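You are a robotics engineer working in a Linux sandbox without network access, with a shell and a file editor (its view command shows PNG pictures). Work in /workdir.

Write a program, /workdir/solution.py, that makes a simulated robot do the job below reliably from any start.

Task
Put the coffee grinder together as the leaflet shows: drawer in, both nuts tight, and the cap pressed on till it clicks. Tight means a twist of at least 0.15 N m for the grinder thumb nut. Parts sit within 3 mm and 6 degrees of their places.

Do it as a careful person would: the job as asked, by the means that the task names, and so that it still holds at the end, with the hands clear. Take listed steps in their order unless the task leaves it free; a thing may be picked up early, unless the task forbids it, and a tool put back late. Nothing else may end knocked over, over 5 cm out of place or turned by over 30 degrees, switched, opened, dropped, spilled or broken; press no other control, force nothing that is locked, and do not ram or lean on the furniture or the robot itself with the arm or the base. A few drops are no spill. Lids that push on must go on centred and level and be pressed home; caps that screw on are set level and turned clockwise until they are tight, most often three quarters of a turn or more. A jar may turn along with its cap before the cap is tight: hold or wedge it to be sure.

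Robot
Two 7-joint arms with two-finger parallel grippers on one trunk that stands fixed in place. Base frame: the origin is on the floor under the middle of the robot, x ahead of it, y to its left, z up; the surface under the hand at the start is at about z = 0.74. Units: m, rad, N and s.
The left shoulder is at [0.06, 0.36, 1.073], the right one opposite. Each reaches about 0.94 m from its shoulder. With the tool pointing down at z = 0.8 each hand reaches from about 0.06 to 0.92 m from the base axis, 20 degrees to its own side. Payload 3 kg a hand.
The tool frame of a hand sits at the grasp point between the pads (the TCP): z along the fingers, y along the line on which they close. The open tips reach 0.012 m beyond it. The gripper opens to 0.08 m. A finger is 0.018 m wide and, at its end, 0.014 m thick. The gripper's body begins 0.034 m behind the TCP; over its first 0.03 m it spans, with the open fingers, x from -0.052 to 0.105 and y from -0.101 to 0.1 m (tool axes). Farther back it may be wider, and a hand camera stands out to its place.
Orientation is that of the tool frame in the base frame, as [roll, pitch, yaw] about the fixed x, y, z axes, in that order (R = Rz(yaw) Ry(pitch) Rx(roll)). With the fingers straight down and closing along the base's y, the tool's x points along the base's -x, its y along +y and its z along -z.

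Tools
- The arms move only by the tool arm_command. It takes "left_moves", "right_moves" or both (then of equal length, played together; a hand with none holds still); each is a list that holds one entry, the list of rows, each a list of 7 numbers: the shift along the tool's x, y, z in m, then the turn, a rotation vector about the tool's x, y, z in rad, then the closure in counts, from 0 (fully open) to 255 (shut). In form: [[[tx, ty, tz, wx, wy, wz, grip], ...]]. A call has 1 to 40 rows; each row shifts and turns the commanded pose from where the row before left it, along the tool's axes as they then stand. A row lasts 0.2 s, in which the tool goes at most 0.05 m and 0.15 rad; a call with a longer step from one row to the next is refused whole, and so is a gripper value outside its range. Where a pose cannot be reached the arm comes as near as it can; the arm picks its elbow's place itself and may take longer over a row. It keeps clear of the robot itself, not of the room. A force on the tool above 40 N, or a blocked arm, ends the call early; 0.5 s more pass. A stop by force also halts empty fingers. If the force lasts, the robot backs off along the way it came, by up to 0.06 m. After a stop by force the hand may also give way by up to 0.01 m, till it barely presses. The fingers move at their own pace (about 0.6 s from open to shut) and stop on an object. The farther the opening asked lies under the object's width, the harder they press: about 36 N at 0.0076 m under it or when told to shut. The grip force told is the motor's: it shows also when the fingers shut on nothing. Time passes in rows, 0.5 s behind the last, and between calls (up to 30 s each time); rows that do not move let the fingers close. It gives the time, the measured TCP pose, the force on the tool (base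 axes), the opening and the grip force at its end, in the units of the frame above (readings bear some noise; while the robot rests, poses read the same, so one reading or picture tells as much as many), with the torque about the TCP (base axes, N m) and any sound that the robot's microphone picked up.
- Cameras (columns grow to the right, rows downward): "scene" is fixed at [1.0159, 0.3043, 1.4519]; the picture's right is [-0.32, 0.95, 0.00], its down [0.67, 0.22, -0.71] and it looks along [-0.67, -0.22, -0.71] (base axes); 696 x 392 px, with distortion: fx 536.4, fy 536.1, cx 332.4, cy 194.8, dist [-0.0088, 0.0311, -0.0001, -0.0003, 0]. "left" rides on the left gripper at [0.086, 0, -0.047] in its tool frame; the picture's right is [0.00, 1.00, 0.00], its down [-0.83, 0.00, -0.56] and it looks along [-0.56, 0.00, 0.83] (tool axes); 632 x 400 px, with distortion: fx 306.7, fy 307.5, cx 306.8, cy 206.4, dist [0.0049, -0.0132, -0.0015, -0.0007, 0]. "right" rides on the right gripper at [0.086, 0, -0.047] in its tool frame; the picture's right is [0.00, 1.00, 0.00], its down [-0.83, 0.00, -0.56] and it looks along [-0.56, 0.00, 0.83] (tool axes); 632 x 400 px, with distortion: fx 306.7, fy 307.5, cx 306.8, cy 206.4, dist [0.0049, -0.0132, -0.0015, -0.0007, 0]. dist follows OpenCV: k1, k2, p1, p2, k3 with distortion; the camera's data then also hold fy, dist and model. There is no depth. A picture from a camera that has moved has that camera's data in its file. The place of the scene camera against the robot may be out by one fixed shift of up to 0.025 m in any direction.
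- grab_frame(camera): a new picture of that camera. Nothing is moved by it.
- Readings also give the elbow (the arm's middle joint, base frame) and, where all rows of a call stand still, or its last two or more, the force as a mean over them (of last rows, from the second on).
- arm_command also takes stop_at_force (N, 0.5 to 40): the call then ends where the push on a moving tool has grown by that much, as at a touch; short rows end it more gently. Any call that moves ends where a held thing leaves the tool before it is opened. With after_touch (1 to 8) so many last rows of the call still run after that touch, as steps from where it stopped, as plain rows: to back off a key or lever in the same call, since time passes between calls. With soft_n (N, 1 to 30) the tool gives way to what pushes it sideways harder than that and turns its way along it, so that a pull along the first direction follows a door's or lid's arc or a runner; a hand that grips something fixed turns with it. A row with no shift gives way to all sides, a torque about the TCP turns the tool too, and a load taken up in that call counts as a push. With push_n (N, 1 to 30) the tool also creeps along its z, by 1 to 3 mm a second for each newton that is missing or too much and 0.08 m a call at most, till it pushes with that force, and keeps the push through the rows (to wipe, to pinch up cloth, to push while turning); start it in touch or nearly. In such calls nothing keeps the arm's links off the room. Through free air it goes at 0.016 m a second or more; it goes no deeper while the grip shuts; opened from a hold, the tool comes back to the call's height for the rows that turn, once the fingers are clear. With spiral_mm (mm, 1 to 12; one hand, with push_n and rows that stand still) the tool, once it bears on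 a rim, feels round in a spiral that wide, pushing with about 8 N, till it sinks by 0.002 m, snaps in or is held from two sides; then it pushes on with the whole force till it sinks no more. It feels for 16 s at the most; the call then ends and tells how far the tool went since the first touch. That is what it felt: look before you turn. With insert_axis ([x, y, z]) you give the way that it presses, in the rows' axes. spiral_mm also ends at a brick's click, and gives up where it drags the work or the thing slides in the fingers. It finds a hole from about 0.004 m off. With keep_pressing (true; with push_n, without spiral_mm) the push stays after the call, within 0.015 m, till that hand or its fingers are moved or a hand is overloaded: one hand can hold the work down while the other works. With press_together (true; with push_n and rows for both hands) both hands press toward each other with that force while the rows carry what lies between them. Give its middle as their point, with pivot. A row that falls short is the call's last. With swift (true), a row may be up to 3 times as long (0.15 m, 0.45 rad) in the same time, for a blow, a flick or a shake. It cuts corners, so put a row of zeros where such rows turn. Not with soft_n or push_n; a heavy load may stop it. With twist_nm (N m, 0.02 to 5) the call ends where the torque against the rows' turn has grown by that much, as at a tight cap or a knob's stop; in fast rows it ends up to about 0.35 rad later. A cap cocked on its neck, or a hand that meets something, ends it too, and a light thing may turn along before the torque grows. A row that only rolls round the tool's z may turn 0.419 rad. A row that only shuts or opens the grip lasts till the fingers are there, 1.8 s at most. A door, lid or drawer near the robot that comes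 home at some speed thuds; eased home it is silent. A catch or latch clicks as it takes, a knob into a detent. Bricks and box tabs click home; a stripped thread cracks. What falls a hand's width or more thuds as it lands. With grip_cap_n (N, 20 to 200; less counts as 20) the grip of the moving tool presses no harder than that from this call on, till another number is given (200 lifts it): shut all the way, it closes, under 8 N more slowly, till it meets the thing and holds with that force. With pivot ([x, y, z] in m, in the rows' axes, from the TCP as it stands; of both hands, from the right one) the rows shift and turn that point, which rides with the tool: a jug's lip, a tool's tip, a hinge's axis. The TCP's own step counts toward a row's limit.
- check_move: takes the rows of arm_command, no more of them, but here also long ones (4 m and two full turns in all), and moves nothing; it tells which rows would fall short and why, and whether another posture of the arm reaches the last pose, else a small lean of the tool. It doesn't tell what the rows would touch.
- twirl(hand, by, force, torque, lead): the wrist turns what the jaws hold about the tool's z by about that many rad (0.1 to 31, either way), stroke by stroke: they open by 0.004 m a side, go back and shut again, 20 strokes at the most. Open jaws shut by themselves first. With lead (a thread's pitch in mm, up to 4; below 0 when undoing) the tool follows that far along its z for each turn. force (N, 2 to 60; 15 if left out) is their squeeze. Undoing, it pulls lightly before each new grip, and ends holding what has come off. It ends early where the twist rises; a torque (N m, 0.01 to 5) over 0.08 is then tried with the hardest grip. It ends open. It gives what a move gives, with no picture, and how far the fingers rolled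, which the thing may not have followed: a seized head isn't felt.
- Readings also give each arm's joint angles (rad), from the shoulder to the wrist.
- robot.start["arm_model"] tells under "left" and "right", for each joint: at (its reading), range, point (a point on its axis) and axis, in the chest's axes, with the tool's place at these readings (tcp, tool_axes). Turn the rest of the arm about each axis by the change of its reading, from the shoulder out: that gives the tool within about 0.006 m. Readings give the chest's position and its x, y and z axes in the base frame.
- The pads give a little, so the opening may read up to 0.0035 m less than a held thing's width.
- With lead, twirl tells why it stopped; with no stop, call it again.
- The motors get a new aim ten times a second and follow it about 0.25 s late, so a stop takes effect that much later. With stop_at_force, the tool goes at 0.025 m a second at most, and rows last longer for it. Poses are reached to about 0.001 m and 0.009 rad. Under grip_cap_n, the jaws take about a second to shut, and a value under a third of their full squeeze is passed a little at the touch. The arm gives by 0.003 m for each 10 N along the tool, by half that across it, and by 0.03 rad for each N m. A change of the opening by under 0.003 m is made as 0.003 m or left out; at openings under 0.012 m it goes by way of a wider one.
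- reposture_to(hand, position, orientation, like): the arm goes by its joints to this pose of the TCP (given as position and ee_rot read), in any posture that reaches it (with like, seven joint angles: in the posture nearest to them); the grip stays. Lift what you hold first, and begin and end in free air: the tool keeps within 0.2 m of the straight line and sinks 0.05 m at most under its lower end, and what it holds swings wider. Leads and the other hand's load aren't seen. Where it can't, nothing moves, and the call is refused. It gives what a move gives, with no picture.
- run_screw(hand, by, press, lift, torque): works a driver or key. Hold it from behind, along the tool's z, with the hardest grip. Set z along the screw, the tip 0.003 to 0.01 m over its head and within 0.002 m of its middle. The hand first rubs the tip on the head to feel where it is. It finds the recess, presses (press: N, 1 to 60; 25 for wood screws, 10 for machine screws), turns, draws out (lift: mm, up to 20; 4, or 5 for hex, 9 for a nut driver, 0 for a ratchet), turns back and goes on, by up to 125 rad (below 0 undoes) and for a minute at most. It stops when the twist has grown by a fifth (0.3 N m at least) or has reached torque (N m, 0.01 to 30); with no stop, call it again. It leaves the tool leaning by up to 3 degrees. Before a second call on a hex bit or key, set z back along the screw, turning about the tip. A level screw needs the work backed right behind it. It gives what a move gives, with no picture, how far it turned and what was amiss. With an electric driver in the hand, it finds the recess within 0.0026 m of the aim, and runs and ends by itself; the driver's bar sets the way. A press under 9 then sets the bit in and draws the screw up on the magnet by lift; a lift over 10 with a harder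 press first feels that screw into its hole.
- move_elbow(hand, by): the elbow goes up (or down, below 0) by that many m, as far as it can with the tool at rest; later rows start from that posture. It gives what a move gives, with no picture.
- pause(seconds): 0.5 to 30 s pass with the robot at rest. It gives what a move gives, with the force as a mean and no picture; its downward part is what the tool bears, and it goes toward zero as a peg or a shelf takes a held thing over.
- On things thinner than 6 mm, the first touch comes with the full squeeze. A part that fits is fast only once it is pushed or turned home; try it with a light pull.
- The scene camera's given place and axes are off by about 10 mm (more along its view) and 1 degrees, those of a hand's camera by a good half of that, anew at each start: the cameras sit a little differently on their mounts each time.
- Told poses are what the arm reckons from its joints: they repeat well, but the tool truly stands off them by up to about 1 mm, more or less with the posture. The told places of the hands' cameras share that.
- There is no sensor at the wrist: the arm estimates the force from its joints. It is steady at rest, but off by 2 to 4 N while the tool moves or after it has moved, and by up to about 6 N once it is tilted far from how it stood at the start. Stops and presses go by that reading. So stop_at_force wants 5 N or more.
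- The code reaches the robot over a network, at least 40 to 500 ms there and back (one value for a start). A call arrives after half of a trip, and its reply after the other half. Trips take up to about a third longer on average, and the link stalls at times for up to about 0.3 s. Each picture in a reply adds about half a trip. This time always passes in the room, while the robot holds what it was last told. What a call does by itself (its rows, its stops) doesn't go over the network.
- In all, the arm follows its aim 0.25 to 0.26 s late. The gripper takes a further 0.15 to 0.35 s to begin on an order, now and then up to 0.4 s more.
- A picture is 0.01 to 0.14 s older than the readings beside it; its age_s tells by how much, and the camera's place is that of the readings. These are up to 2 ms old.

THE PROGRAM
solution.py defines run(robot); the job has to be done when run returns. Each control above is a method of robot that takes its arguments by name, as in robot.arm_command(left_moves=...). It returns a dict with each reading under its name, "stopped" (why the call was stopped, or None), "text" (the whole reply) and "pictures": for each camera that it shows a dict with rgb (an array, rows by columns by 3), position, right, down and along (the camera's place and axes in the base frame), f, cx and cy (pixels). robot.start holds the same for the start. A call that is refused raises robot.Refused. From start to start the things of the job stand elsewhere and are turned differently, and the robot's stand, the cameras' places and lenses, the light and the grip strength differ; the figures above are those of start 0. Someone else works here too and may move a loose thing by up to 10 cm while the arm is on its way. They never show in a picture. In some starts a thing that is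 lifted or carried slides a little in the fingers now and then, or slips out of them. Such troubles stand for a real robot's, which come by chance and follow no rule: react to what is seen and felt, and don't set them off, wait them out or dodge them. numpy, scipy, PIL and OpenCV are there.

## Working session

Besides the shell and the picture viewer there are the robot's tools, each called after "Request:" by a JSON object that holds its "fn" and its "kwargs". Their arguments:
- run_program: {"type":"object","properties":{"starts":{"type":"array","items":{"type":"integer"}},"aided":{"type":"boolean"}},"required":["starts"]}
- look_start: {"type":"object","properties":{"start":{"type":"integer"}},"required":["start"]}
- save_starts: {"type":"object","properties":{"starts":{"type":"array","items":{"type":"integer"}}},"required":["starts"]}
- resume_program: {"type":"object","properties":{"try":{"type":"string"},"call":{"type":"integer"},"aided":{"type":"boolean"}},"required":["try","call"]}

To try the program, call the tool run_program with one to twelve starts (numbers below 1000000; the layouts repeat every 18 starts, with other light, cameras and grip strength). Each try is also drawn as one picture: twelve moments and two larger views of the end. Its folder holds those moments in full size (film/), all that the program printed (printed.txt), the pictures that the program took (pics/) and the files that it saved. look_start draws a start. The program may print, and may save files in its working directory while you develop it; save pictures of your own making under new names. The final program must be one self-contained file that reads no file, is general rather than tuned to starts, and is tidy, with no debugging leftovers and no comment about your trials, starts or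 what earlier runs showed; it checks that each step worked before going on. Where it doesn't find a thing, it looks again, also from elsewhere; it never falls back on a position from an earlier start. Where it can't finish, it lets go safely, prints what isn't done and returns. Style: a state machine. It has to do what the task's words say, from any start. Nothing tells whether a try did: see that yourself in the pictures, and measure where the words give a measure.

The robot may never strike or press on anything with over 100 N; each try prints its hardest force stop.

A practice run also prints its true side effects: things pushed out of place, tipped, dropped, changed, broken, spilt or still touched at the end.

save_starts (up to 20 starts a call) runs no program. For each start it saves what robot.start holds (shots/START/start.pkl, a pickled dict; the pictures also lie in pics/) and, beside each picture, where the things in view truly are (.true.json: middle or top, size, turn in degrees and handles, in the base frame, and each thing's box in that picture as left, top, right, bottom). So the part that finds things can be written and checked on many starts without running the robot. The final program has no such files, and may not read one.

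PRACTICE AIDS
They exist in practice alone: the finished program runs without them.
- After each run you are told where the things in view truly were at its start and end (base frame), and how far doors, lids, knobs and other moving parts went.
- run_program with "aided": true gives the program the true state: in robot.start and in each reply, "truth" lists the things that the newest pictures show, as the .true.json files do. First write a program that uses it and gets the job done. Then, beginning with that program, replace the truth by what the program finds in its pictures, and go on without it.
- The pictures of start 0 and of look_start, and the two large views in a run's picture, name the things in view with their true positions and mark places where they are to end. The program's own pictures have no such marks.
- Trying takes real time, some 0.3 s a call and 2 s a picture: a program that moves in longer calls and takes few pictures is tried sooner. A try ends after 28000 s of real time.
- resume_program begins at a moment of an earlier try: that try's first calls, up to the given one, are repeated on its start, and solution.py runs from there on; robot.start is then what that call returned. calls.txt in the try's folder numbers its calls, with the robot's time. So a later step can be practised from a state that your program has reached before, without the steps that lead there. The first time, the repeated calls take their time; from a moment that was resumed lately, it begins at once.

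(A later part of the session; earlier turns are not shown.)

```bash
cd /workdir; cat src/g_job.py; cat src/x_log.py src/x_exp.py 2>/dev/null || cat x_log.py x_exp.py
```

```text
# ---------------------------------------------------------------------------------------------
# The job
# ---------------------------------------------------------------------------------------------

# Survey pictures: the camera's x and y (m), the tool's heading and tilt (degrees).
SURVEY = {
    'right': ((0.30, -0.24, 0, 20), (0.45, 0.05, -50, 15), (0.55, -0.05, 90, 15), (0.76, -0.12, 150, 10)),
    'left': ((0.42, 0.2, -90, 15), (0.42, -0.12, -90, 20), (0.66, 0.14, -90, 15), (0.70, 0.0, -150, 10),
             (0.62, 0.0, 0, 10), (0.36, -0.15, 10, 15), (0.33, 0.08, 0, 20)),
}
SURVEY_HEIGHT = TABLE + 0.31
CAMERA = np.array([0.086, 0, -0.047])
IN_HAND = leeway((0.6, 0.4, 0.15), (0.1, 0.5, 0.1))
ON_SEAT = leeway((2, 2, 2), (0.5, 0.5, 5))
AXIS = leeway((1, 1, 0.1), (0.3, 0.3, 0.01))
TOUCH = 6   # N


class Job:
    """The state machine. Each state is a method that returns the next state, or None at the end."""

    def __init__(self, robot):
        self.arms = [Arm(robot, 'left'), Arm(robot, 'right')]
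        self.arm = None         # the arm at work; the other one is parked
        self.scene = None
        self.step = None        # the leaflet's step in hand
        self.plan = None
        self.goal = None        # where the part is to stand on the table, if not on its seat
        self.hold = None        # the held part's pose in the tool frame
        self.case_placed = False

    def run(self, state=None):
        state = state or self.survey
        while state is not None:
            note('state', state.__name__, self)
            try:
                state = state()
            except Trouble as trouble:
                print('Trouble:', trouble)
                return

    # -- moving -------------------------------------------------------------------------------

    @property
    def part(self):
        return self.scene.things[self.plan.name]

    def go(self, poses, **options):
        """A move that nothing should get in the way of."""
        stopped = self.arm.follow(poses, **options)
        if stopped:
            raise Trouble(f'the move was stopped: {stopped}')

    def use(self, arm):
        """Parks the other arm and makes this one the arm at work."""
        if arm is not self.arm:
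            if self.arm is not None:
                self.park()
            self.arm = arm

    def park(self):
        self.travel(tool_pose((0.35, self.arm.side * 0.62, 1.2), self.arm.side * 0.6))

    def travel(self, goal):
        """Takes the tool up, over everything on the way, and down to the goal."""
        arm = self.arm
        start = arm.aim
        way = np.array([start, *arm.swing(start, goal)])
        height = SURVEY_HEIGHT
        if self.scene is not None:
            points = np.vstack([HAND_CLOUD, finger_cloud(FULL_GAP), finger_cloud(0.03)])
            held = ()
            if self.hold is not None:
                points, held = np.vstack([points, place(self.hold, self.part.shape.cloud)]), (self.plan.name,)
            points = carried(way, points)
            lacking = self.scene.relief(*held).under(points, 12 * MM) + 0.02 - points[..., 2]
            height = (way[:, 2, 3] + lacking.max(1)).max()
        ends = [raised(pose, max(height - pose[2, 3], 0)) for pose in (start, goal)]
        step = 0.015 if self.hold is not None and self.plan.name == 'case' else 0.045
        stages = [start, *[ends[0]] * 2, *arm.swing(*ends), ends[1], goal]
        poses = [p for a, b in zip(stages, stages[1:]) for p in straight(a, b, step, 3.2 * step)]
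        self.go(poses)
        if norm(arm.tool[:3, 3] - goal[:3, 3]) > 0.01:
            raise Trouble('the arm did not get to where it was sent')

    def feel(self, goal, step=4 * MM, force=TOUCH):
        """Moves to the goal till it touches something; returns how far short of the goal it ends."""
        arm = self.arm
        way = unit(goal[:3, 3] - arm.aim[:3, 3])
        offset = arm.aim[:3, 3] - arm.tool[:3, 3]
        stopped = arm.follow(straight(arm.aim, goal, step), stop_at_force=force)
        short = (goal[:3, 3] - offset - arm.tool[:3, 3]) @ way
        note('feel', short, stopped, arm)
        return short

    def height(self):
        """How high the held part's foot is above the case's (mm)."""
        return ((self.arm.tool @ self.hold)[2, 3] - self.scene.case.position[2]) / MM

    def grope(self):
        """Feels for the hole in a spiral, and pushes the held part down into it."""
        arm = self.arm
        down = [float(value) for value in -arm.aim[2, :3]]
        arm.follow([arm.aim] * 2, push_n=7, spiral_mm=3, insert_axis=down)
        arm.aim = arm.tool
        note('grope', self.height())

    def check_hold(self):
        width = GRIPS[kind_of(self.plan.name)].width * MM
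        if not -4.5 * MM < self.arm.gap - width < 2 * MM:
            raise Trouble(f'the {self.plan.name} is not in the fingers')

    def let_go(self):
        self.arm.set_gap(opening(kind_of(self.plan.name), 8))
        self.part.pose = self.arm.aim @ self.hold
        self.hold = None

    # -- looking ------------------------------------------------------------------------------

    def look_round(self, arm):
        self.use(arm)
        views = []
        for x, y, heading, tilt in SURVEY[arm.name]:
            pose = tool_pose((x, y, SURVEY_HEIGHT), *np.radians([heading, tilt]))
            self.travel(shifted(pose, -pose[:3, :3] @ CAMERA * [1, 1, 0]))
            views.append(arm.look())
        return views

    def sight(self):
        """Takes a picture, and measures in it how the held part sits in the fingers."""
        view = self.arm.look()
        part = self.part
        part.pose = view.tool @ self.hold
        scenery = self.scene.bodies()
        refine([part], [view], scenery, IN_HAND, (1.5, 1, 0.7), view.tool @ pose_of((0, 0, PAD_MIDDLE * MM)))
        hold = inverse(view.tool) @ part.pose
        note('held', self.plan.name, part, [view], merit(part, [view], scenery), inverse(self.hold) @ hold)
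        self.hold = hold
        return view

    def seat(self, guide='case'):
        """Where the part of this step belongs, lined up on the axis of its guide."""
        case = self.scene.case
        seat = level(case.pose @ np.r_[np.array(self.step.seat) * MM, 1] @ np.eye(4, 3), yaw_of(case.pose))
        if guide != 'case':
            body = self.scene.things[guide]
            seat[:2, 3] = place(body.pose, body.shape.cloud[:, 2].max() * UP)[:2]
        return seat

    def tool_for(self, pose):
        """The tool pose that brings the held part to this pose."""
        return pose @ self.plan.put_turn @ inverse(self.hold)

    # -- states -------------------------------------------------------------------------------

    def survey(self):
        for self.arm in self.arms:
            self.go([raised(self.arm.aim, max(SURVEY_HEIGHT + 0.03 - self.arm.aim[2, 3], 0))])
        self.scene = Scene([view for arm in self.arms[::-1] for view in self.look_round(arm)])
        return self.choose

    def choose(self):
        scene = self.scene
        arms = sorted(self.arms, key=lambda arm: arm is not self.arm)
        self.step = next((step for step in STEPS if step.name not in scene.fitted), None)
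        if self.step is None:
            return self.finish
        if not self.case_placed:
            self.plan, self.goal = plan_case(scene, arms) or (None, None)
            self.case_placed = True
            if self.plan is not None:
                return self.pick
        self.plan, self.goal = plan_step(self.step, scene.things, scene.ground, arms), None
        if self.plan is None:
            self.plan, self.goal = plan_aside(self.step, scene, arms) or (None, None)
        if self.plan is None:
            raise Trouble('no plan')
        return self.pick

    def pick(self):
        plan, scene, arm = self.plan, self.scene, self.plan.arm
        kind = kind_of(plan.name)
        self.use(arm)
        yaw = yaw_of(self.part.pose)

        def standing():
            part = self.part
            return level(part.position, yaw_of(part.pose) if part.shape.period else yaw) @ plan.pick_turn

        arm.ask_gap(opening(kind, 14))
        before = self.part.position.copy()
        self.travel(raised(standing() @ plan.grasp, HOVER))
        views = [arm.look()]
        if not scene.find_near(plan.name, views, 0.03) or norm(self.part.position - before) > 6 * MM:
            raise Trouble(f'the {plan.name} is not where it was')
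        grasp = standing() @ plan.grasp
        clear = self.part.cloud[:, 2].max() + 0.02 - grasp[2, 3]
        self.go([raised(grasp, np.clip(clear, 0.02, HOVER - 0.01))])
        if self.feel(grasp, 5 * MM) > 2 * MM:
            raise Trouble(f'the fingers met something on the way to the {plan.name}')
        views.append(arm.look())
        if not scene.track(plan.name, views):
            raise Trouble(f'the {plan.name} is not between the fingers')
        miss = (inverse(arm.aim) @ standing() @ plan.grasp)[:3, 3]
        note('miss', miss)
        if norm(miss) > 1.5 * MM:
            self.feel(standing() @ plan.grasp)
            arm.look()
        hold = inverse(arm.aim) @ standing()
        arm.set_gap(0)
        self.check_hold()
        hold[1, 3] = inverse(plan.grasp)[1, 3]
        self.hold = hold
        self.go(straight(arm.aim, raised(arm.aim, 0.02), 0.007))
        if self.goal is not None:
            return self.set_down
        return self.slide_in if kind == 'drawer' else self.insert

    def set_down(self):
        self.travel(self.tool_for(raised(self.goal, 0.03)))
        self.check_hold()
        self.sight()
        self.feel(self.tool_for(raised(self.goal, 0.004)), 5 * MM)
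        self.feel(self.tool_for(raised(self.goal, -0.001)), 2 * MM)
        self.let_go()
        self.part.pose = self.goal @ self.plan.put_turn
        self.go([raised(self.arm.aim, HOVER)])
        if not self.scene.find_near(self.plan.name, [self.arm.look()], 0.03):
            raise Trouble(f'the {self.plan.name} is not where it was set down')
        return self.choose

    def take_aim(self, guide):
        """Measures the held part, the case and the guide in one picture."""
        self.check_hold()
        views = [self.sight()]
        if not self.scene.track('case', views):
            raise Trouble('the case is not where it was')
        if guide != 'case':
            self.scene.track(guide, views, AXIS, (1.5, 1, 0.6))

    def slide_in(self):
        def drawer_at(out, lift=DRAWER_LIFT):
            return self.tool_for(self.seat() @ pose_of((0, -out, lift)))

        self.travel(drawer_at(-0.07, 0.15))      # from lower down, the drawer hides the case
        self.take_aim('case')
        self.travel(drawer_at(DRAWER_OUT, 0.03))
        if self.feel(drawer_at(DRAWER_OUT), 5 * MM) > 2 * MM:
            raise Trouble('the drawer met something before the case')
        self.check_hold()
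        self.sight()
        self.feel(drawer_at(DRAWER_OUT - 3 * MM))
        if self.feel(drawer_at(drawer_stop(self.plan.grasp))) > 3 * MM:
            raise Trouble('the drawer does not go into the case')
        self.let_go()
        self.go([raised(self.arm.aim, HOVER)])
        return self.push_drawer

    def push_drawer(self):
        scene, arm = self.scene, self.arm
        out = place(inverse(self.seat()), self.part.position)[1]
        relief = scene.relief('drawer')
        options = np.array([tool_pose((0, -0.036, 0.022), heading, tilt)
                            for heading, tilt in np.radians([(90, 0), (270, 0), (270, 15), (270, 30), (90, -15)])])
        costs = sum(hand_costs(tools, (0,), relief, relief) + arm_costs(arm, tools, relief)
                    for tools in (self.seat() @ pose_of((0, y, 0)) @ options for y in (out - 0.01, 0)))
        note('push', costs)
        push = options[costs.argmin()]
        arm.ask_gap(0)
        self.travel(self.seat() @ pose_of((0, out - 0.01, HOVER)) @ push)
        self.feel(self.seat() @ pose_of((0, out - 0.01, 0)) @ push, 5 * MM)
        self.feel(self.seat() @ pose_of((0, -0.004, 0)) @ push)
        self.feel(self.seat() @ pose_of((0, 0.002, 0)) @ push, 1 * MM, 5)
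        self.go([self.seat() @ pose_of((0, -0.015, height)) @ push for height in (0, HOVER)])
        arm.ask_gap(FULL_GAP)
        self.go([arm.aim])
        return self.check

    def insert(self):
        step, kind = self.step, kind_of(self.step.name)

        def part_at(height, guide):
            return self.tool_for(raised(self.seat(guide), (height - step.seat[2]) * MM))

        mouth, guide = step.mouths[0]
        tallest = max(self.scene.things[name].cloud[:, 2].max() for name in ['case', *self.scene.fitted])
        self.travel(part_at(max(mouth + 30, (tallest - TABLE) / MM + 12), guide))
        self.take_aim(guide)
        end = step.seat[2] + self.plan.drop / MM
        for mouth, guide in step.mouths:
            if self.height() < mouth - 3:
                continue
            if self.feel(part_at(mouth + 5, guide), 5 * MM) > 2 * MM:
                raise Trouble(f'the {step.name} met something above its seat')
            self.take_aim(guide)
            self.feel(part_at(mouth + 1.5, guide), 2 * MM)
            self.feel(part_at(max(mouth - 6, end), guide), 1.5 * MM)
            if kind == 'nut':
                return self.tighten
            if kind == 'cap':
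                return self.press
            if self.height() > mouth - 3:
                self.grope()
            if self.height() > mouth - 3:
                raise Trouble(f'the {step.name} does not go in')
        self.feel(raised(self.arm.aim, (end - self.height()) * MM))
        if self.height() > end + 2:
            raise Trouble(f'the {step.name} sticks above its seat')
        self.let_go()
        self.feel(raised(self.arm.aim, 0.03), 5 * MM)
        return self.check

    def tighten(self):
        arm = self.arm
        for _ in range(3):
            arm.call('twirl', hand=arm.name, by=12, lead=1.0, torque=0.25)
            print(arm.reading['text'])
        arm.aim = arm.tool
        self.let_go()
        self.feel(raised(self.arm.aim, 0.03), 5 * MM)
        return self.check

    def press(self):
        arm = self.arm
        self.feel(raised(arm.aim, -0.012), 1 * MM, 35)
        print(arm.reading['text'])
        self.let_go()
        self.feel(raised(self.arm.aim, 0.03), 5 * MM)
        return self.check

    def check(self):
        scene, name = self.scene, self.step.name
        views = [self.arm.look()]
        self.part.pose = self.seat()
        if not scene.track('case', views):
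            raise Trouble('the case is not where it was')
        self.part.pose = self.seat()
        seen = scene.track(name, views, ON_SEAT)
        off = inverse(self.seat()) @ self.part.pose
        note('check', name, seen, off)
        scene.fitted.append(name)
        return self.choose

    def finish(self):
        self.park()


def run(robot):
    Job(robot).run()
import pickle, time, traceback, os
np.set_printoptions(precision=1, suppress=True, linewidth=170)
_IMS = []; _NOTES = []; _JOB = [None]; _PACKED = {}
def _pack(v):
    if v not in _PACKED: _PACKED[v] = dict({k: x for k, x in vars(v).items() if k not in ('image', 'rgb', 'features', 'eye', 'fingers')}, png=cv2.imencode('.png', v.rgb)[1], correction=v.eye.correction, white=v.eye.white, gap=2 * (v.fingers.shape.solids[3].low[1] + .0015))
    return _PACKED[v]
def _six(T): return str(np.r_[T[:3, 3] * 1e3, np.degrees(turn_of(T))])
def _crop(v, b, tag):
    P, _ = b.shape.edges(place(inverse(b.pose), v.pose[:3, 3])); P = place(b.pose, P); uv = v.project(P[v.sees(P, [b])])
    if len(uv) < 3: return
    lo = np.clip(uv.min(0) - 15, 0, None).astype(int); hi = np.minimum(uv.max(0) + 15, v.size).astype(int); sc = min(3, 310 / (hi - lo)[0], 230 / (hi - lo)[1])
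    im = cv2.resize(v.rgb[lo[1]:hi[1], lo[0]:hi[0], ::-1], None, fx=sc, fy=sc, interpolation=cv2.INTER_CUBIC); im = (255 * (im / 255.) ** 0.7).astype(np.uint8)
    for u in (uv - lo + .5) * sc - .5: cv2.circle(im, tuple(np.round(u * 16).astype(int)), 10, (255, 0, 255), -1, cv2.LINE_AA, 4)
    out = np.zeros((232, 312, 3), np.uint8); out[:im.shape[0], :im.shape[1]] = im; cv2.putText(out, tag, (2, 226), 0, .45, (0, 255, 255), 1); _IMS.append(out)
_LOG = open('log.txt', 'w'); _CALLS = []; _T0 = time.time()
def _p(*a):
    print(len(_CALLS), *a, file=_LOG, flush=True)
def note(what, *a):
    if what in ('search', 'near', 'track', 'held'):
        _p(' ', what, a[0], '%.2f' % a[3], _six(a[4]) if what == 'held' else _six(a[1].pose))
        if what != 'search': _NOTES.append(dict(call=len(_CALLS), what=what, name=a[0], pose=a[1].pose.copy(), score=a[3], views=[_pack(v) for v in a[2]], things={n: b.pose.copy() for n, b in _JOB[0].scene.things.items()}))
        if what != 'search': _crop(a[2][-1], a[1], '%d %s %s %.2f' % (len(_CALLS), what, a[0], a[3]))
    elif what == 'state':
        j = _JOB[0] = a[1]; _p('==', a[0], j.plan.name if j.plan else '', 't', j.arm.reading['t'] if j.arm else 0, 'real', round(time.time() - _T0))
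        if a[0] == 'pick': p = j.plan; _p('  plan', p.arm.name, 'tilt %.0f drop %.0f cost %.1f' % (np.degrees(np.arccos(-p.grasp[2, 2])), p.drop * 1e3, p.cost), '' if j.goal is None else _six(j.goal))
        if SNAP and a[0] in ('pick', 'insert', 'tighten', 'press', 'slide_in', 'push_drawer', 'choose'): _snap(j, a[0])
    elif what == 'feel': _p('  feel short %.1f' % (a[0] * 1e3), 'STOP' if a[1] else '', a[2].read('wrist_force'), 'gap %.1f' % (a[2].gap * 1e3), 'z %.1f' % (a[2].tool[2, 3] * 1e3 - 740))
    elif what == 'check': _p('  CHECK', a[0], a[1], _six(a[2]))
    elif what == 'miss': _p('  miss', a[0] * 1e3)
    elif what in ('foresee', 'place'): pass
    else: _p(' ', what, *a)
SNAP = True
def _snap(j, state):
    sc = j.scene
    d = dict(state=state, things={n: b.pose for n, b in sc.things.items()}, leaflet=sc.leaflet.pose, fitted=sc.fitted, ground=cv2.imencode('.png', ((sc.ground.heights - TABLE) * 1e4).astype(np.uint16))[1], table=cv2.imencode('.png', sc.table)[1],
             arms=[dict(aim=a.aim, closure=a.closure, eye=vars(a.eye)) for a in j.arms], arm=j.arms.index(j.arm), step=j.step and STEPS.index(j.step),
             plan=j.plan and dict(vars(j.plan), arm=j.arms.index(j.plan.arm)), model=_MODEL,
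             rest={k: v for k, v in vars(j).items() if k not in ('arms', 'arm', 'scene', 'step', 'plan')})
    os.makedirs('snaps', exist_ok=True); pickle.dump(d, open('snaps/%03d_%s.pkl' % (len(_CALLS), state), 'wb'))
class _Robot:
    def __init__(s, r): s._r = r; s.start = r.start; s.Refused = r.Refused
    def __getattr__(s, n):
        def f(**k):
            r = getattr(s._r, n)(**k); _CALLS.append((n, k, {a: b for a, b in r.items() if a != 'pictures'}))
            extra = [l for l in r['text'].splitlines() if not l.startswith(('t:', 'left', 'right', 'chest'))]
            extra = [e for e in extra if 'changed by as much as was asked' not in e]
            if n != 'grab_frame' and extra: _p('    text:', *[e[:260] for e in extra])
            return r
        return f
_run = run
RESUME = None
def run(robot):
    global _MODEL
    robot = _Robot(robot)
    try:
        if RESUME is None:
            _MODEL = robot.start['arm_model']; _run(robot)
        else:
            d = pickle.loads(RESUME); _MODEL = d['model']; robot.start = dict(robot.start, arm_model=_MODEL); j = Job(robot); _CALLS.extend([None] * RESUME_AT)
            sc = j.scene = Scene.__new__(Scene); sc.things = {n: Body(SHAPES[kind_of(n)], p) for n, p in d['things'].items()}; sc.fitted = d['fitted']
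            sc.leaflet = Body(Shape([Box(None, both(210), (-1, 0), (0, 306))], 2 * np.pi), d['leaflet']); sc.table = cv2.imdecode(d['table'], -1); sc.ground = Relief((TABLE + cv2.imdecode(d['ground'], -1) / 1e4).astype(np.float32))
            for a, x in zip(j.arms, d['arms']): a.aim, a.closure, a.eye = x['aim'], x['closure'], Eye(**x['eye'])
            j.arm = j.arms[d['arm']]; j.step = None if d['step'] is None else STEPS[d['step']]; j.plan = d['plan'] and Plan(**dict(d['plan'], arm=j.arms[d['plan']['arm']])); vars(j).update(d['rest'])
            j.run(getattr(j, d['state']))
    except Exception:
        traceback.print_exc(); traceback.print_exc(file=_LOG)
    finally:
        _p('END real', round(time.time() - _T0)); _LOG.close(); pickle.dump(_CALLS, open('calls.pkl', 'wb')); pickle.dump(_NOTES, open('notes.pkl', 'wb'))
        for k in range(0, len(_IMS), 30):
            I = _IMS[k:k + 30]; I += [I[0] * 0] * (-len(I) % 6); cv2.imwrite('fits%d.png' % (k // 30), np.vstack([np.hstack(I[i:i + 6]) for i in range(0, len(I), 6)]))
def _tighten(self):
    arm = self.arm; base = arm.tool; z = 0
    def rep(tag): _p(tag, 't', arm.reading['t'], arm.reading['stopped'] or '', 'pos', arm.tool[:3, 3] * 1e3, 'F', arm.read('wrist_force'), 'M', arm.read('moment') * 100, 'gap %.1f' % (arm.gap * 1e3), 'grip', arm.read('grip_force'), 'q7 %.2f' % arm.read('joint angles')[6], 'head %.2f' % heading_of(arm.tool))
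    def roll(a, dz, n, **o):
        return arm.call('arm_command', left_moves=[[[0, 0, 0, 0, 0, 0, arm.closure]] + [[0, 0, dz / n, 0, 0, a / n, arm.closure]] * n], **o)
    rep('start'); tight = False
    for k in range(13):
        arm.ask_gap(0.0215)
        if k < 8: roll(3.6, 0.00057, 9); rep('turn %d' % k); done = 3.6
        else:
            for i in range(9):
                roll(0.4, 0.00006, 2); rep('turn %d.%d' % (k, i)); done = 0.4 * (i + 1)
                if arm.read('moment')[2] > 0.4: tight = True; break
        arm.ask_gap(0.029); roll(-done, 0, 9); rep('   back')
        v = arm.look(); b = Body(SHAPES['nut'], level(np.r_[self.seat()[:2, 3], (v.tool @ self.hold)[2, 3]]))
        refine([b], [v], self.scene.bodies('nut 1'), leeway((.05, .05, 4), (.05, .05, .05)), (3, 2, 1)); _p('      nut z %.2f' % (b.position[2] * 1e3 - 740), 'tool z %.2f' % (v.tool[2, 3] * 1e3 - 740)); note('track', 'nut 1', b, [v], merit(b, [v], []))
        if tight: break
    for k in range(1):
        arm.call('twirl', hand='left', by=4, lead=1.0, torque=0.25); rep('twirl'); _p({k: v for k, v in arm.reading.items() if not k.startswith(('left', 'right', 'chest', 'text'))})
    arm.look()
Job.tighten = _tighten; _tighten.__name__ = 'tighten'
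```

```bash
cd /workdir; ls runs; cat dev.py; cat t_n.py t_plan.py t_scene.py; cut -c1-200 runs/012_start0/log.txt | tail -120
```

```text
002_start1
003_start0
004_start0
006_start0
007_start0
008_start36
008_start37
008_start38
008_start39
008_start40
008_start41
008_start42
008_start43
008_start44
008_start45
008_start46
008_start47
009_start48
010_start0
010_start4
011_start0
012_start0
013_start0
014_start0
import glob,pickle,time,json,sys
SRC=''.join(open(f).read() for f in sorted(glob.glob('/workdir/src/[a-z]_*.py')))
exec(compile(SRC,'SRC','exec'))
np.set_printoptions(precision=2,suppress=True,linewidth=170)
from lay import truth
from dv import hcat,vcat
def tool_of(r,h): return pose_of(r[h+'_position'],Rotation.from_euler('xyz',r[h+'_ee_rot']).as_rotvec())
def load_survey(path):
    eyes={'left':Eye(),'right':Eye()}
    return eyes,[View(eyes[l['hand']],l['pic'],tool_of(l['r'],l['hand']),l['r'][l['hand']+'_finger_gap']) for l in pickle.load(open(path,'rb'))]
NAMES={'grinder case':('case',[0,-.002]),'grounds drawer':('drawer',[0,-.027]),'grinding ring':('ring',[0,0]),'grinder spindle':('spindle',[0,0]),'brass hopper':('hopper',[0,0]),'green bridge':('bridge',[0,0]),'black spacer':('spacer',[0,0]),'grinder crank':('crank',[-.0375,0]),'grinder thumb nut':('nut',[0,0]),'red dome cap':('cap',[0,0]),'spindle block':('block',[0,0]),'bridge rest':('rest',[0,0])}
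def true_bodies(s):
    o=[]
    for t in truth(s):
        if t['name'] in NAMES:
            k,off=NAMES[t['name']]; o.append((k,Body(SHAPES[k],level([*t['centre'][:2],t['foot_top_z'][0]],np.radians(t['yaw']))@pose_of([*off,0]))))
    return o
def overlay(v,bodies,scenery=(),sc=3,pad=12,maxs=400):
    uv=[]
    for b in bodies:
        P,T=b.shape.edges(place(inverse(b.pose),v.pose[:3,3])); P=place(b.pose,P); uv.append(v.project(P[v.sees(P,list({*bodies,*scenery}))]))
    uv=np.vstack(uv)
    if not len(uv): return np.zeros((10,10,3),np.uint8)
    lo=np.clip(uv.min(0)-pad,0,None).astype(int); hi=np.minimum(uv.max(0)+pad,v.size).astype(int); sc=min(sc,maxs/max(hi-lo))
    im=cv2.resize(v.rgb[lo[1]:hi[1],lo[0]:hi[0],::-1],None,fx=sc,fy=sc,interpolation=cv2.INTER_CUBIC); im=(255*(im/255.)**0.7).astype(np.uint8)
    for u in (uv-lo+.5)*sc-.5: cv2.circle(im,tuple(np.round(u*16).astype(int)),12,(255,0,255),-1,cv2.LINE_AA,4)
    return im
NOTES=[]
def note(*a): NOTES.append(a)
class FakeRobot:
    def __init__(s,n): s.start=pickle.load(open(f'/workdir/shots/{n}/start.pkl','rb'))
def pstr(p): return f"{p.name:8s} {p.arm.name[0]} tilt {np.degrees(np.arccos(-p.grasp[2,2])):.0f} drop {p.drop*1e3:.0f} cost {p.cost:.1f}" if p else 'None'
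def show_scene(sc,poses=()):
    h=sc.relief().heights; h=cv2.dilate(h,disc(.0015)); im=np.dstack([np.clip((h-TABLE)*1500,0,195)+60*(h>TABLE+.001)]*3).astype(np.uint8); im[...,0]|=(sc.table*90).astype(np.uint8)
    for p,col in poses:
        for pts in ([[-.064,-.06,0],[.064,-.06,0],[.064,.064,0],[-.064,.064,0]],[[-.033,-.06,0],[.033,-.06,0],[.033,-.175,0],[-.033,-.175,0]]):
            i,j=Relief.cells(place(p,np.array(pts))); cv2.polylines(im,[np.c_[j,i].astype(np.int32)],True,col,2)
    return cv2.resize(im[::-1,::-1][:620,80:660],None,fx=.65,fy=.65,interpolation=cv2.INTER_AREA)

def unpack(d):
    v=View.__new__(View); vars(v).update({k:x for k,x in d.items() if k not in('png','correction','white','gap')}); v.eye=Eye(d['correction'],d['white']); v.rgb=cv2.imdecode(d['png'],-1)
    v.image=cv2.GaussianBlur(v.rgb.astype(np.float32),(0,0),0.6); v.features=None; v.fingers=Body(Shape(finger_boxes(d['gap'],1.5),0),v.tool); return v
def load_notes(run):
    N=pickle.load(open(f'/workdir/runs/{run}/notes.pkl','rb')); cache={}
    for n in N:
        n['views']=[cache.get(id(d)) or cache.setdefault(id(d),unpack(d)) for d in n['views']]; n['body']=Body(SHAPES[kind_of(n['name'])],n['pose']); n['others']=[Body(SHAPES[kind_of(k)],p) for k,p in n['things'].items() if k!=n['name']]
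    return N
from dev import *
N=load_notes(sys.argv[1]); ims=[]
for a in sys.argv[3:]:
    c,name=a.split(':'); n=[n for n in N if n['call']==int(c) and n['name'].replace(' ','')==name][0]
    ims.append(overlay(n['views'][-1],[n['body']],n['others'],sc=8,maxs=int(sys.argv[2]),pad=14))
cv2.imwrite('v/a.png',hcat(ims))
from dev import *
import dev,__main__
ims=[]
for s in map(int,sys.argv[2:]):
    sc=pickle.load(open(f'v/scene{s}.pkl','rb'))
    for n,b in sc.things.items(): b.shape=SHAPES[kind_of(n)]
    print('yaw err',[(k,round(np.degrees(wrap(yaw_of(b.pose)-yaw_of(sc.things[k].pose))),1)) for k,b in true_bodies(s) if k in('case','drawer','crank')])
    R=FakeRobot(s); arms=[Arm(R,'left'),Arm(R,'right')]; NOTES.clear(); t=time.time()
    r=plan_case(sc,arms); i=[k for k,x in enumerate(NOTES) if x[0]=='stay'][0]
    f=lambda N:' '.join(f"{x[1][:3]}:"+(f"{x[2].arm.name[0]}{np.degrees(np.arcsin(x[2].grasp[2,0])):.0f},{np.degrees(np.arcsin(x[2].grasp[2,1])):.0f}/{x[2].drop*1e3:.0f}={x[2].cost:.1f}" if x[2] else 'None') for x in N)
    print(s,'stay %.1f'%NOTES[i][1],f(NOTES[:i]),'|',[round(float(x[2]),1) for x in NOTES if x[0]=='place'],round(time.time()-t),flush=True)
    if r:
        NOTES.clear(); foreseen_cost(sc,r[1],arms,np.inf); print('   ->',r[1][:2,3],round(np.degrees(yaw_of(r[1]))),pstr(r[0]),f(NOTES))
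    im=show_scene(sc,[(sc.case.pose,(0,255,0))]+([(r[1],(0,0,255))] if r else [])); cv2.putText(im,str(s),(5,20),0,.7,(255,255,255),2); ims.append(im)
cv2.imwrite(sys.argv[1],hcat(ims))
from dev import *
import os
for f in sys.argv[1:]:
    s=int(f.split('start')[1]); t=time.time(); NOTES.clear(); eyes,V=load_survey(f+'/log.pkl'); sc=Scene(V); B=true_bodies(s)
    o=[]
    for n in THINGS:
        if n not in sc.things: o.append(n+' MISSING'); continue
        e=min(norm(b.position-sc.things[n].position) for k,b in B if k==kind_of(n))*1e3; ms=[x[4] for x in NOTES if x[1]==n]
        o.append(f"{n[:3]} {e:.0f}/{max(ms):.2f}"+(f"({sorted(ms)[-2]:.2f})" if len(ms)>1 else ''))
    print(s,*o,round(time.time()-t),flush=True); pickle.dump(sc,open(f'v/scene{s%18}.pkl','wb'))
136 == pick nut 1 t 273.4 real 502
136   plan left tilt 0 drop 0 cost 0.9 
138   near nut 1 0.71 [439.4 200.4 740.    0.   -0.   37.6]
140   feel short -0.5  [ 0.6  2.  -0.4] gap 37.4 z 16.2
141   track nut 1 0.58 [439.3 199.9 740.1   0.   -0.   51.1]
141   miss [-0.9 -0.2  0.1]
143 == insert nut 1 t 285.4 real 533
145   held nut 1 0.78 [ 0.3  0.4  0.  -0.   0.3  0. ]
145   track case 0.75 [ 505.4  -41.1  740.    -0.     0.  -179.9]
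146   feel short -0.3  [-0.1  2.1 -1.1] gap 22.6 z 151.9
147   held nut 1 0.74 [ 0.   0.  -0.  -0.   0.3  0. ]
147   track case 0.77 [ 505.6  -41.1  740.     0.     0.  -179.8]
148   feel short 0.2  [-1.5  2.8 -0.1] gap 22.6 z 148.7
149   feel short 0.6  [-0.5  3.9  1.2] gap 22.6 z 141.8
149 == tighten nut 1 t 295.2 real 581
150     text: fingers rolled: 12.008 strokes: 5
151     text: fingers rolled: 12.008 strokes: 5
152     text: fingers rolled: 12.008 strokes: 6
154   feel short 0.7  [-0.9  1.6 -3.1] gap 31.0 z 164.2
154 == check nut 1 t 440.8 real 1315
155   track case 0.71 [ 505.5  -40.4  740.    -0.    -0.  -179.7]
155   track nut 1 0.71 [ 554.6  -42.   858.3    0.2    0.1 -179.8]
155   CHECK nut 1 True [ 0.9  1.9 -1.7 -0.1  0.1 -0.2]
155 == choose nut 1 t 440.8 real 1317
155 == pick nut 2 t 440.8 real 1317
155   plan left tilt 0 drop 0 cost 1.0 
157   near nut 2 0.79 [380.4 111.2 740.    0.   -0.    0.1]
159   feel short 0.5  [-2.1  3.7 -0.4] gap 37.0 z 16.0
160   track nut 2 0.74 [380.3 111.  740.1   0.    0.  -11.6]
160   miss [-0.4 -0.1  0. ]
162 == insert nut 2 t 450.6 real 1347
164   held nut 2 0.76 [-0.   0.4 -0.  -0.   0.3  0. ]
164   track case 0.71 [ 505.6  -40.3  739.9   -0.     0.  -179.5]
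165   feel short -0.5  [-0.2  3.1 -1.7] gap 22.6 z 151.5
166   held nut 2 0.78 [-0.   0.  -0.  -0.   0.2  0. ]
166   track case 0.82 [ 505.6  -40.4  739.9   -0.     0.  -179.6]
167   feel short 0.3  [-2.2  1.7 -1.9] gap 22.6 z 148.5
168   feel short 0.9  [-3.   1.2  0. ] gap 22.6 z 141.9
168 == tighten nut 2 t 460.0 real 1394
169     text: fingers rolled: 12.008 strokes: 6
170     text: fingers rolled: 12.008 strokes: 5
171     text: fingers rolled: 12.008 strokes: 5
173   feel short 0.1  [ 0.2  1.3 -1.6] gap 31.0 z 165.0
173 == check nut 2 t 604.6 real 2096
174   track case 0.76 [503.5 -39.7 739.9  -0.   -0.  178.3]
174   track nut 2 0.73 [450.7 -37.3 857.3  -0.1   0.1 178. ]
174   CHECK nut 2 True [ 2.9 -0.9 -2.5  0.1  0.1 -0.4]
174 == choose nut 2 t 604.6 real 2098
174 == pick spacer t 604.6 real 2099
174   plan left tilt 30 drop 0 cost 1.8 
176   near spacer 0.79 [400.3  10.7 740.   -0.    0.   10.6]
178   feel short 0.3  [ 0.8  1.1 -1.6] gap 31.0 z 18.2
179   track spacer 0.85 [400.3  10.6 740.    0.    0.   10.7]
179   miss [-0.4  0.   0.2]
181 == insert spacer t 615.0 real 2131
183   held spacer 0.97 [-0.1  0.3  0.1 -0.   0.1  0. ]
183   track case 0.76 [503.2 -39.2 739.9   0.   -0.  178.4]
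183   track spindle 0.52 [503.1 -37.7 800.5   0.1  -0.  178.4]
184   feel short -0.1  [-0.2  1.1 -1.1] gap 17.2 z 186.9
185   held spacer 0.95 [-0.1  0.   0.1 -0.  -0.  -0. ]
185   track case 0.77 [503.3 -39.3 739.9   0.   -0.  178.4]
185   track spindle 0.49 [503.  -38.3 800.5  -0.1  -0.  178.4]
186   feel short -0.5  [-1.3  0.  -0.7] gap 17.2 z 183.9
187   feel short 0.2  [-0.6  1.5 -2.2] gap 17.2 z 176.6
188   feel short 0.5  [-0.9  3.1  0. ] gap 17.2 z 138.6
190   feel short -0.1  [-1.   2.8 -3.2] gap 26.2 z 168.7
190 == check spacer t 631.1 real 2188
191   track case 0.81 [503.2 -39.5 740.   -0.   -0.  178.3]
191   track spacer 0.79 [503.4 -39.2 859.9   0.   -0.  178.3]
191   CHECK spacer True [-0.2 -0.3 -0.  -0.  -0.   0. ]
191 == choose spacer t 631.1 real 2189
191 == pick crank t 631.1 real 2190
191   plan left tilt 0 drop 0 cost 1.3 
193   near crank 0.88 [610.2 144.  740.2   0.   -0.   29.4]
195   feel short 0.3  [-1.9  2.5 -2.8] gap 32.2 z 18.2
196   track crank 0.72 [611.1 143.9 740.5   0.   -0.1  29.3]
196   miss [0.  0.5 0.5]
198 == insert crank t 643.8 real 2213
200   held crank 0.79 [ 0.1 -0.5 -0.  -0.1 -0.2 -0.1]
200   track case 0.76 [502.9 -39.2 739.9  -0.    0.  178.5]
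200   track spindle 0.90 [502.7 -38.6 800.5   0.1  -0.  178.5]
201   feel short 0.4  [-0.7  1.7 -2.4] gap 17.8 z 187.4
202   held crank 0.79 [ 0.1  0.   0.   0.  -0.  -0.1]
202   track case 0.78 [502.7 -39.2 740.    0.   -0.  178.4]
202   track spindle 0.35 [502.5 -38.6 800.5   0.    0.  178.4]
203   feel short -0.7  [-1.8  3.5 -2.7] gap 17.8 z 182.7
204   feel short 0.3  [-0.9  1.7 -1.5] gap 17.8 z 175.5
205   feel short 0.5  [ 0.4  1.4 -1.1] gap 17.8 z 158.4
207   feel short 0.2  [-1.2  0.9 -2.9] gap 26.8 z 188.2
207 == check crank t 661.0 real 2262
208   track case 0.72 [502.6 -39.2 739.9   0.    0.  178.2]
208   track crank 0.39 [501.7 -40.  878.3  -0.8   0.7 177.8]
208   CHECK crank True [ 0.9  0.8 -1.6  0.4  0.5 -0.5]
208 == choose crank t 661.0 real 2263
208 == pick cap t 661.0 real 2264
208   plan left tilt 0 drop 0 cost 1.6 
210   near cap 0.90 [349.4  50.4 740.1   0.   -0.   20.3]
212   feel short 0.7  [-0.4  0.9 -0.3] gap 31.8 z 14.0
213   track cap 0.86 [349.2  50.1 740.1  -0.   -0.   17.6]
213   miss [-0.1 -0.7 -0.1]
215 == insert cap t 671.3 real 2283
217   held cap 0.55 [ 0.3  0.2  0.   0.  -0.   0. ]
217   track case 0.79 [502.8 -39.1 739.9  -0.    0.  178.3]
217   track spindle 0.55 [502.7 -38.2 800.5   0.    0.  178.3]
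218   feel short 0.4  [-0.6  3.2  0.5] gap 16.6 z 182.8
219   held cap 0.56 [-0.   0.1  0.   0.  -0.   0. ]
219   track case 0.77 [503.  -38.9 739.9   0.    0.  178.3]
219   track spindle 0.60 [502.8 -37.7 800.4   0.1   0.1 178.3]
220   feel short -0.8  [ 0.2  2.3 -2. ] gap 16.6 z 178.5
221   feel short 7.2 STOP [ 0.5  1.9 -1. ] gap 16.6 z 178.2
221 == press cap t 680.1 real 2319
222   feel short 10.7  [ 0.4  2.3 19. ] gap 16.4 z 176.9
224   feel short 10.2  [-0.6  1.6 -0.5] gap 26.4 z 196.8
224 == check cap t 687.1 real 2375
225   track case 0.78 [502.8 -39.3 739.8   0.    0.  178.3]
225   track cap 0.36 [504.  -38.2 896.6  -0.    0.  178.3]
225   CHECK cap True [-1.2 -1.2  0.8  0.   0.   0. ]
225 == choose cap t 687.1 real 2377
225 == finish cap t 687.1 real 2377
226 END real 2387
```

```bash
cd /workdir; cut -c1-220 runs/014_start0/log.txt | grep -v 'track nut' | tail -70; cut -c1-220 runs/013_start0/log.txt | tail -30; ls runs/012_start0 runs/012_start0/pics | head -80
```

```text
163    back t 327.6  pos [554.3 -39.2 876.5] F [-0.7  2.6 -2. ] M [-20.  -9. -19.] gap 28.4 grip 0.1 q7 -0.07 head -0.91
164       nut z 122.23 tool z 136.60
165 turn 5 t 330.8  pos [554.3 -39.  876. ] F [-3.7  4.  -2.5] M [-30.  -1. -22.] gap 23.5 grip 17.7 q7 -3.35 head 1.76
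166    back t 333.7  pos [554.  -39.5 875.7] F [-1.   0.9 -1.3] M [-3. -6.  6.] gap 28.6 grip 0.1 q7 -0.06 head -0.90
167       nut z 121.76 tool z 135.87
168 turn 6 t 337.5  pos [554.5 -39.9 875.4] F [-2.3  1.5 -1. ] M [-11. -17.  -1.] gap 23.4 grip 17.5 q7 -3.34 head 1.77
169    back t 340.7  pos [554.2 -39.8 874.6] F [-1.1  1.3 -0.6] M [-10.   7.  -8.] gap 29.4 grip 0.1 q7 -0.07 head -0.91
170       nut z 121.37 tool z 134.81
171 turn 7 t 344.3  pos [554.4 -40.  874.5] F [-2.2  1.7 -0.7] M [-34.  -5. -18.] gap 22.9 grip 21.4 q7 -3.35 head 1.77
172    back t 347.6  pos [555.3 -39.1 874.1] F [-1.1  2.  -2. ] M [-13. -13. -13.] gap 28.9 grip 0.1 q7 -0.05 head -0.90
173       nut z 120.30 tool z 133.86
174 turn 8.0 t 349.6  pos [554.3 -39.5 874. ] F [-0.7  1.9 -0.2] M [-2. -4. -9.] gap 22.9 grip 17.4 q7 -0.43 head -1.31
175 turn 8.1 t 350.9  pos [554.4 -39.5 873.9] F [-1.8  2.4 -1.9] M [-15.   7. -15.] gap 22.9 grip 17.7 q7 -0.79 head -1.72
176 turn 8.2 t 352.2  pos [554.4 -39.5 873.8] F [-0.4  1.1 -1.3] M [-6.  7. -6.] gap 22.9 grip 17.5 q7 -1.16 head -2.11
177 turn 8.3 t 353.5  pos [554.4 -39.5 873.8] F [-2.1  0.1 -1. ] M [ 8. -6. -5.] gap 22.9 grip 17.6 q7 -1.52 head -2.52
178 turn 8.4 t 354.8  pos [554.3 -39.6 873.7] F [-2.5  1.5  0.1] M [ -3. -15.  -6.] gap 22.9 grip 17.8 q7 -1.87 head -2.91
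179 turn 8.5 t 356.1  pos [554.3 -39.6 873.6] F [-1.9  2.5 -0.5] M [-27. -11. -10.] gap 22.9 grip 17.5 q7 -2.24 head 2.97
180 turn 8.6 t 357.4  pos [554.3 -39.6 873.6] F [-0.8  1.8 -1.4] M [-18.  -8.  -8.] gap 22.9 grip 17.8 q7 -2.61 head 2.57
181 turn 8.7 t 358.6  pos [554.3 -39.6 873.5] F [-1.2  0.8 -1.1] M [ 9. -6.  5.] gap 22.9 grip 18.2 q7 -2.98 head 2.17
182 turn 8.8 t 359.9  pos [554.3 -39.6 873.7] F [-0.9  2.5 -1.8] M [-12.  10.   5.] gap 22.9 grip 18.0 q7 -3.35 head 1.77
183    back t 363.2  pos [554.4 -39.6 874.3] F [-0.6  2.2 -0.8] M [-35.   1.  -6.] gap 28.9 grip 0.0 q7 -0.05 head -0.91
184       nut z 119.92 tool z 134.15
185 turn 9.0 t 365.4  pos [554.2 -39.7 874. ] F [-0.6  1.  -1.3] M [-1. -2.  2.] gap 23.2 grip 17.5 q7 -0.42 head -1.31
186 turn 9.1 t 366.8  pos [554.1 -39.7 873.9] F [-1.4  1.  -1.2] M [ -4. -17. -19.] gap 23.2 grip 17.6 q7 -0.79 head -1.72
187 turn 9.2 t 368.0  pos [554.1 -39.7 873.8] F [-1.6  1.6 -1.4] M [-11. -22.  -9.] gap 23.2 grip 17.4 q7 -1.16 head -2.12
188 turn 9.3 t 369.3  pos [554.  -39.6 873.8] F [-1.1  3.8 -0.8] M [-21.  -4.  -8.] gap 23.2 grip 17.7 q7 -1.51 head -2.52
189 turn 9.4 t 370.6  pos [554.1 -39.5 873.6] F [-0.6  3.1 -1.1] M [-29.   6.  -7.] gap 23.2 grip 17.8 q7 -1.88 head -2.92
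190 turn 9.5 t 371.9  pos [554.1 -39.4 873.5] F [-0.4  2.5 -1.2] M [-27.  14.  12.] gap 23.2 grip 17.7 q7 -2.25 head 2.97
191 turn 9.6 t 373.2  pos [554.1 -39.4 873.5] F [ 1.   1.9 -2.2] M [-24.  17. -15.] gap 23.2 grip 17.8 q7 -2.62 head 2.57
192 turn 9.7 t 374.5  pos [554.2 -39.3 873.4] F [-0.7  3.1 -0.1] M [-44.   7.   1.] gap 23.2 grip 17.1 q7 -2.98 head 2.17
193 turn 9.8 t 375.9  pos [554.2 -39.2 873.4] F [ 0.9  2.2 -2.1] M [-30.  10.   6.] gap 23.2 grip 17.1 q7 -3.34 head 1.77
194    back t 379.0  pos [554.8 -39.5 874.1] F [-0.2  2.4 -1.4] M [-15. -11.   0.] gap 29.2 grip 0.1 q7 -0.06 head -0.90
195       nut z 119.40 tool z 134.18
196 turn 10.0 t 381.6  pos [554.6 -39.7 873.9] F [-1.1  2.2 -1.2] M [ -1. -10.  11.] gap 23.2 grip 17.1 q7 -0.43 head -1.32
197 turn 10.1 t 383.0  pos [554.4 -39.7 873.9] F [-1.2  0.  -2. ] M [19.  8. -2.] gap 23.2 grip 17.2 q7 -0.78 head -1.71
198 turn 10.2 t 384.3  pos [554.3 -39.7 873.8] F [-0.2  3.1 -1.6] M [-22.  17.   3.] gap 23.2 grip 17.8 q7 -1.15 head -2.12
199 turn 10.3 t 385.6  pos [554.1 -39.7 873.7] F [-0.5  1.2 -2.5] M [-5. -4.  9.] gap 23.2 grip 17.9 q7 -1.51 head -2.52
200 turn 10.4 t 386.9  pos [554.3 -39.5 873.8] F [-0.7  1.5 -0.8] M [18. 10. -3.] gap 23.2 grip 17.5 q7 -1.88 head -2.91
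201 turn 10.5 t 388.3  pos [554.3 -39.4 873.8] F [-0.5  2.4  0.3] M [-31.  10.  14.] gap 23.5 grip 18.5 q7 -2.24 head 2.97
202 turn 10.6 t 389.6  pos [554.  -39.3 874. ] F [-1.3  4.2 -0.1] M [-25. -28.  12.] gap 23.2 grip 17.3 q7 -2.60 head 2.57
203 turn 10.7 t 391.7  pos [554.1 -39.2 874.2] F [ 0.2  1.5 -2.2] M [-24.   1. -18.] gap 22.8 grip 20.2 q7 -2.97 head 2.17
204 turn 10.8 t 393.6  pos [554.4 -40.  874.2] F [-1.3  0.2 -2.2] M [-37.  -3.   0.] gap 23.3 grip 20.3 q7 -3.34 head 1.77
205    back t 396.6  pos [554.7 -40.  873.9] F [ 0.2  1.7 -1.5] M [-12.  11.   0.] gap 29.3 grip 0.1 q7 -0.06 head -0.91
206       nut z 118.80 tool z 134.19
207 turn 11.0 t 398.5  pos [554.4 -39.  873.9] F [-1.2  2.3 -0.9] M [ -1. -14.  -8.] gap 23.5 grip 18.5 q7 -0.42 head -1.31
208 turn 11.1 t 399.8  pos [554.5 -39.7 874.3] F [-1.3  2.3 -1.3] M [-28.   3.   1.] gap 23.3 grip 17.6 q7 -0.79 head -1.71
209 turn 11.2 t 401.8  pos [554.6 -39.4 874.2] F [-2.6  1.2 -0.1] M [-20. -12.  12.] gap 22.8 grip 21.0 q7 -1.15 head -2.11
210 turn 11.3 t 403.6  pos [554.5 -39.5 874.4] F [-2.6  2.6 -0.5] M [-28. -35. -21.] gap 23.2 grip 19.0 q7 -1.52 head -2.51
211 turn 11.4 t 404.9  pos [554.2 -39.6 874.5] F [-2.1  2.5 -1.9] M [-3.  7. -4.] gap 23.4 grip 20.3 q7 -1.88 head -2.91
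212 turn 11.5 t 406.1  pos [554.5 -39.6 874.4] F [-1.3  1.8  0.2] M [ -6. -18.  10.] gap 23.3 grip 19.6 q7 -2.24 head 2.97
213 turn 11.6 t 407.4  pos [554.2 -39.5 874.4] F [-0.4  1.3 -1.5] M [-35.   3.   5.] gap 22.9 grip 18.1 q7 -2.59 head 2.57
214 turn 11.7 t 408.7  pos [554.2 -39.4 874.5] F [-1.1  1.7 -1.3] M [-29.  -9. -15.] gap 23.2 grip 18.6 q7 -2.97 head 2.17
215 turn 11.8 t 410.0  pos [554.4 -39.5 874.3] F [ 0.9  1.1 -0.6] M [-16.  -2.   3.] gap 23.4 grip 19.5 q7 -3.33 head 1.77
216    back t 413.1  pos [554.8 -39.4 874.5] F [-1.1  2.7 -1.5] M [-22. -18.   0.] gap 29.3 grip 0.1 q7 -0.06 head -0.90
217       nut z 119.09 tool z 134.45
218 turn 12.0 t 414.9  pos [554.5 -39.6 874.5] F [-1.2  1.9 -1.9] M [-13. -11.  13.] gap 23.5 grip 18.0 q7 -0.43 head -1.31
219 turn 12.1 t 416.2  pos [554.5 -40.3 874.5] F [-0.4  1.4 -0.8] M [-24.   5.  29.] gap 23.3 grip 17.4 q7 -0.78 head -1.71
220 turn 12.2 t 418.2  pos [554.7 -39.4 874.2] F [-1.1  2.9 -1.1] M [-36.   0.   7.] gap 22.8 grip 20.8 q7 -1.15 head -2.11
221 turn 12.3 t 420.1  pos [554.5 -39.6 874.4] F [-1.2  0.8 -0.7] M [ 4. 10.  1.] gap 23.2 grip 19.4 q7 -1.51 head -2.51
222 turn 12.4 t 421.4  pos [554.5 -39.7 874.5] F [-2.5  2.6 -0.5] M [ -9. -15.  12.] gap 23.4 grip 20.7 q7 -1.87 head -2.91
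223 turn 12.5 t 422.6  pos [553.9 -39.6 874.3] F [-2.4  0.2 -2. ] M [-11. -10.   2.] gap 23.3 grip 19.6 q7 -2.24 head 2.97
224 turn 12.6 t 423.9  pos [553.9 -39.4 874.4] F [-2.6  2.9 -1.5] M [-12. -10.  -8.] gap 22.9 grip 18.3 q7 -2.60 head 2.57
225 turn 12.7 t 425.2  pos [554.3 -39.6 874.4] F [-0.9  1.8  0.1] M [-17.   8.  -9.] gap 23.2 grip 19.3 q7 -2.97 head 2.17
226 turn 12.8 t 426.5  pos [554.3 -39.5 874.4] F [ 0.3  1.7 -1. ] M [-21.   3. -10.] gap 23.4 grip 20.3 q7 -3.35 head 1.77
227    back t 429.4  pos [555.  -39.3 873.2] F [-1.3  1.7 -1.6] M [-37.  -6. -13.] gap 29.3 grip 0.0 q7 -0.05 head -0.91
228       nut z 119.45 tool z 133.90
229     text: fingers rolled: 1.204 strokes: 2 stopped: the twist at the wrist rose to the torque asked for
229 twirl t 446.8 the twist at the wrist rose to the torque asked for pos [554.2 -39.5 874. ] F [-0.3 -0.2 -1.2] M [12.  0.  3.] gap 37.0 grip 0.1 q7 -0.27 head -1.14
229 {'stopped': 'the twist at the wrist rose to the torque asked for', 't': 446.8, 'fingers rolled': 1.204, 'strokes': 2, 'pictures': {}}
230 END real 901
149 == tighten nut 1 t 295.2 real 403
149 start t 295.2  pos [554.8 -40.  881.8] F [-0.5  3.9  1.2] M [-31.   1.  -3.] gap 22.6 grip 35.6 q7 -0.07
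150     text: stopped in row 5 (left hand): the torque grew by the amount asked; the commanded pose is now the measured one
150 turn 0 t 296.7 stopped in row 5 (left hand): the torque grew by the amount asked; the commanded pose is now the measured one pos [555.4 -39.6 881.8] F [0.2 1.  0.2] M [-8. -6. 11.] gap 22.8 grip 22.3 q7 -0.78
151 open t 298.4  pos [555.8 -39.2 881.6] F [-1.6  1.9 -0.8] M [-20. -19.   6.] gap 28.8 grip 0.2 q7 -0.32
152     text: fingers rolled: 3.997 strokes: 3
152 twirl t 316.4  pos [555.6 -40.3 880.8] F [-0.6  2.1 -1.1] M [-23.   0.   1.] gap 35.9 grip 0.1 q7 -1.11
152 {'stopped': None, 't': 316.4, 'fingers rolled': 3.997, 'strokes': 3, 'pictures': {}}
153     text: fingers rolled: 3.997 strokes: 3
153 twirl t 335.6  pos [555.5 -39.9 880.4] F [-0.9  1.9 -1. ] M [-3.  4. 14.] gap 35.9 grip 0.2 q7 -1.89
153 {'stopped': None, 't': 335.6, 'fingers rolled': 3.997, 'strokes': 3, 'pictures': {}}
154 END real 609
runs/012_start0:
calls.pkl
calls.txt
film
film.png
fits0.png
fits1.png
fits2.png
log.txt
notes.pkl
pics
printed.txt
snaps
solution.py

runs/012_start0/pics:
113_left.json
113_left.png
115_left.json
115_left.png
122_left.json
122_left.png
125_left.json
125_left.png
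128_left.json
128_left.png
132_left.json
132_left.png
135_left.json
135_left.png
141_left.json
141_left.png
144_left.json
144_left.png
147_left.json
147_left.png
152_left.json
152_left.png
154_left.json
154_left.png
158_left.json
158_left.png
165_left.json
165_left.png
167_left.json
167_left.png
170_left.json
170_left.png
175_left.json
175_left.png
177_left.json
177_left.png
188_left.json
188_left.png
190_left.json
190_left.png
193_left.json
193_left.png
197_left.json
197_left.png
199_left.json
199_left.png
210_left.json
210_left.png
212_left.json
212_left.png
215_left.json
215_left.png
219_left.json
219_left.png
221_left.json
221_left.png
227_left.json
227_left.png
230_left.json
230_left.png
233_left.json
233_left.png
237_left.json
237_left.png
```

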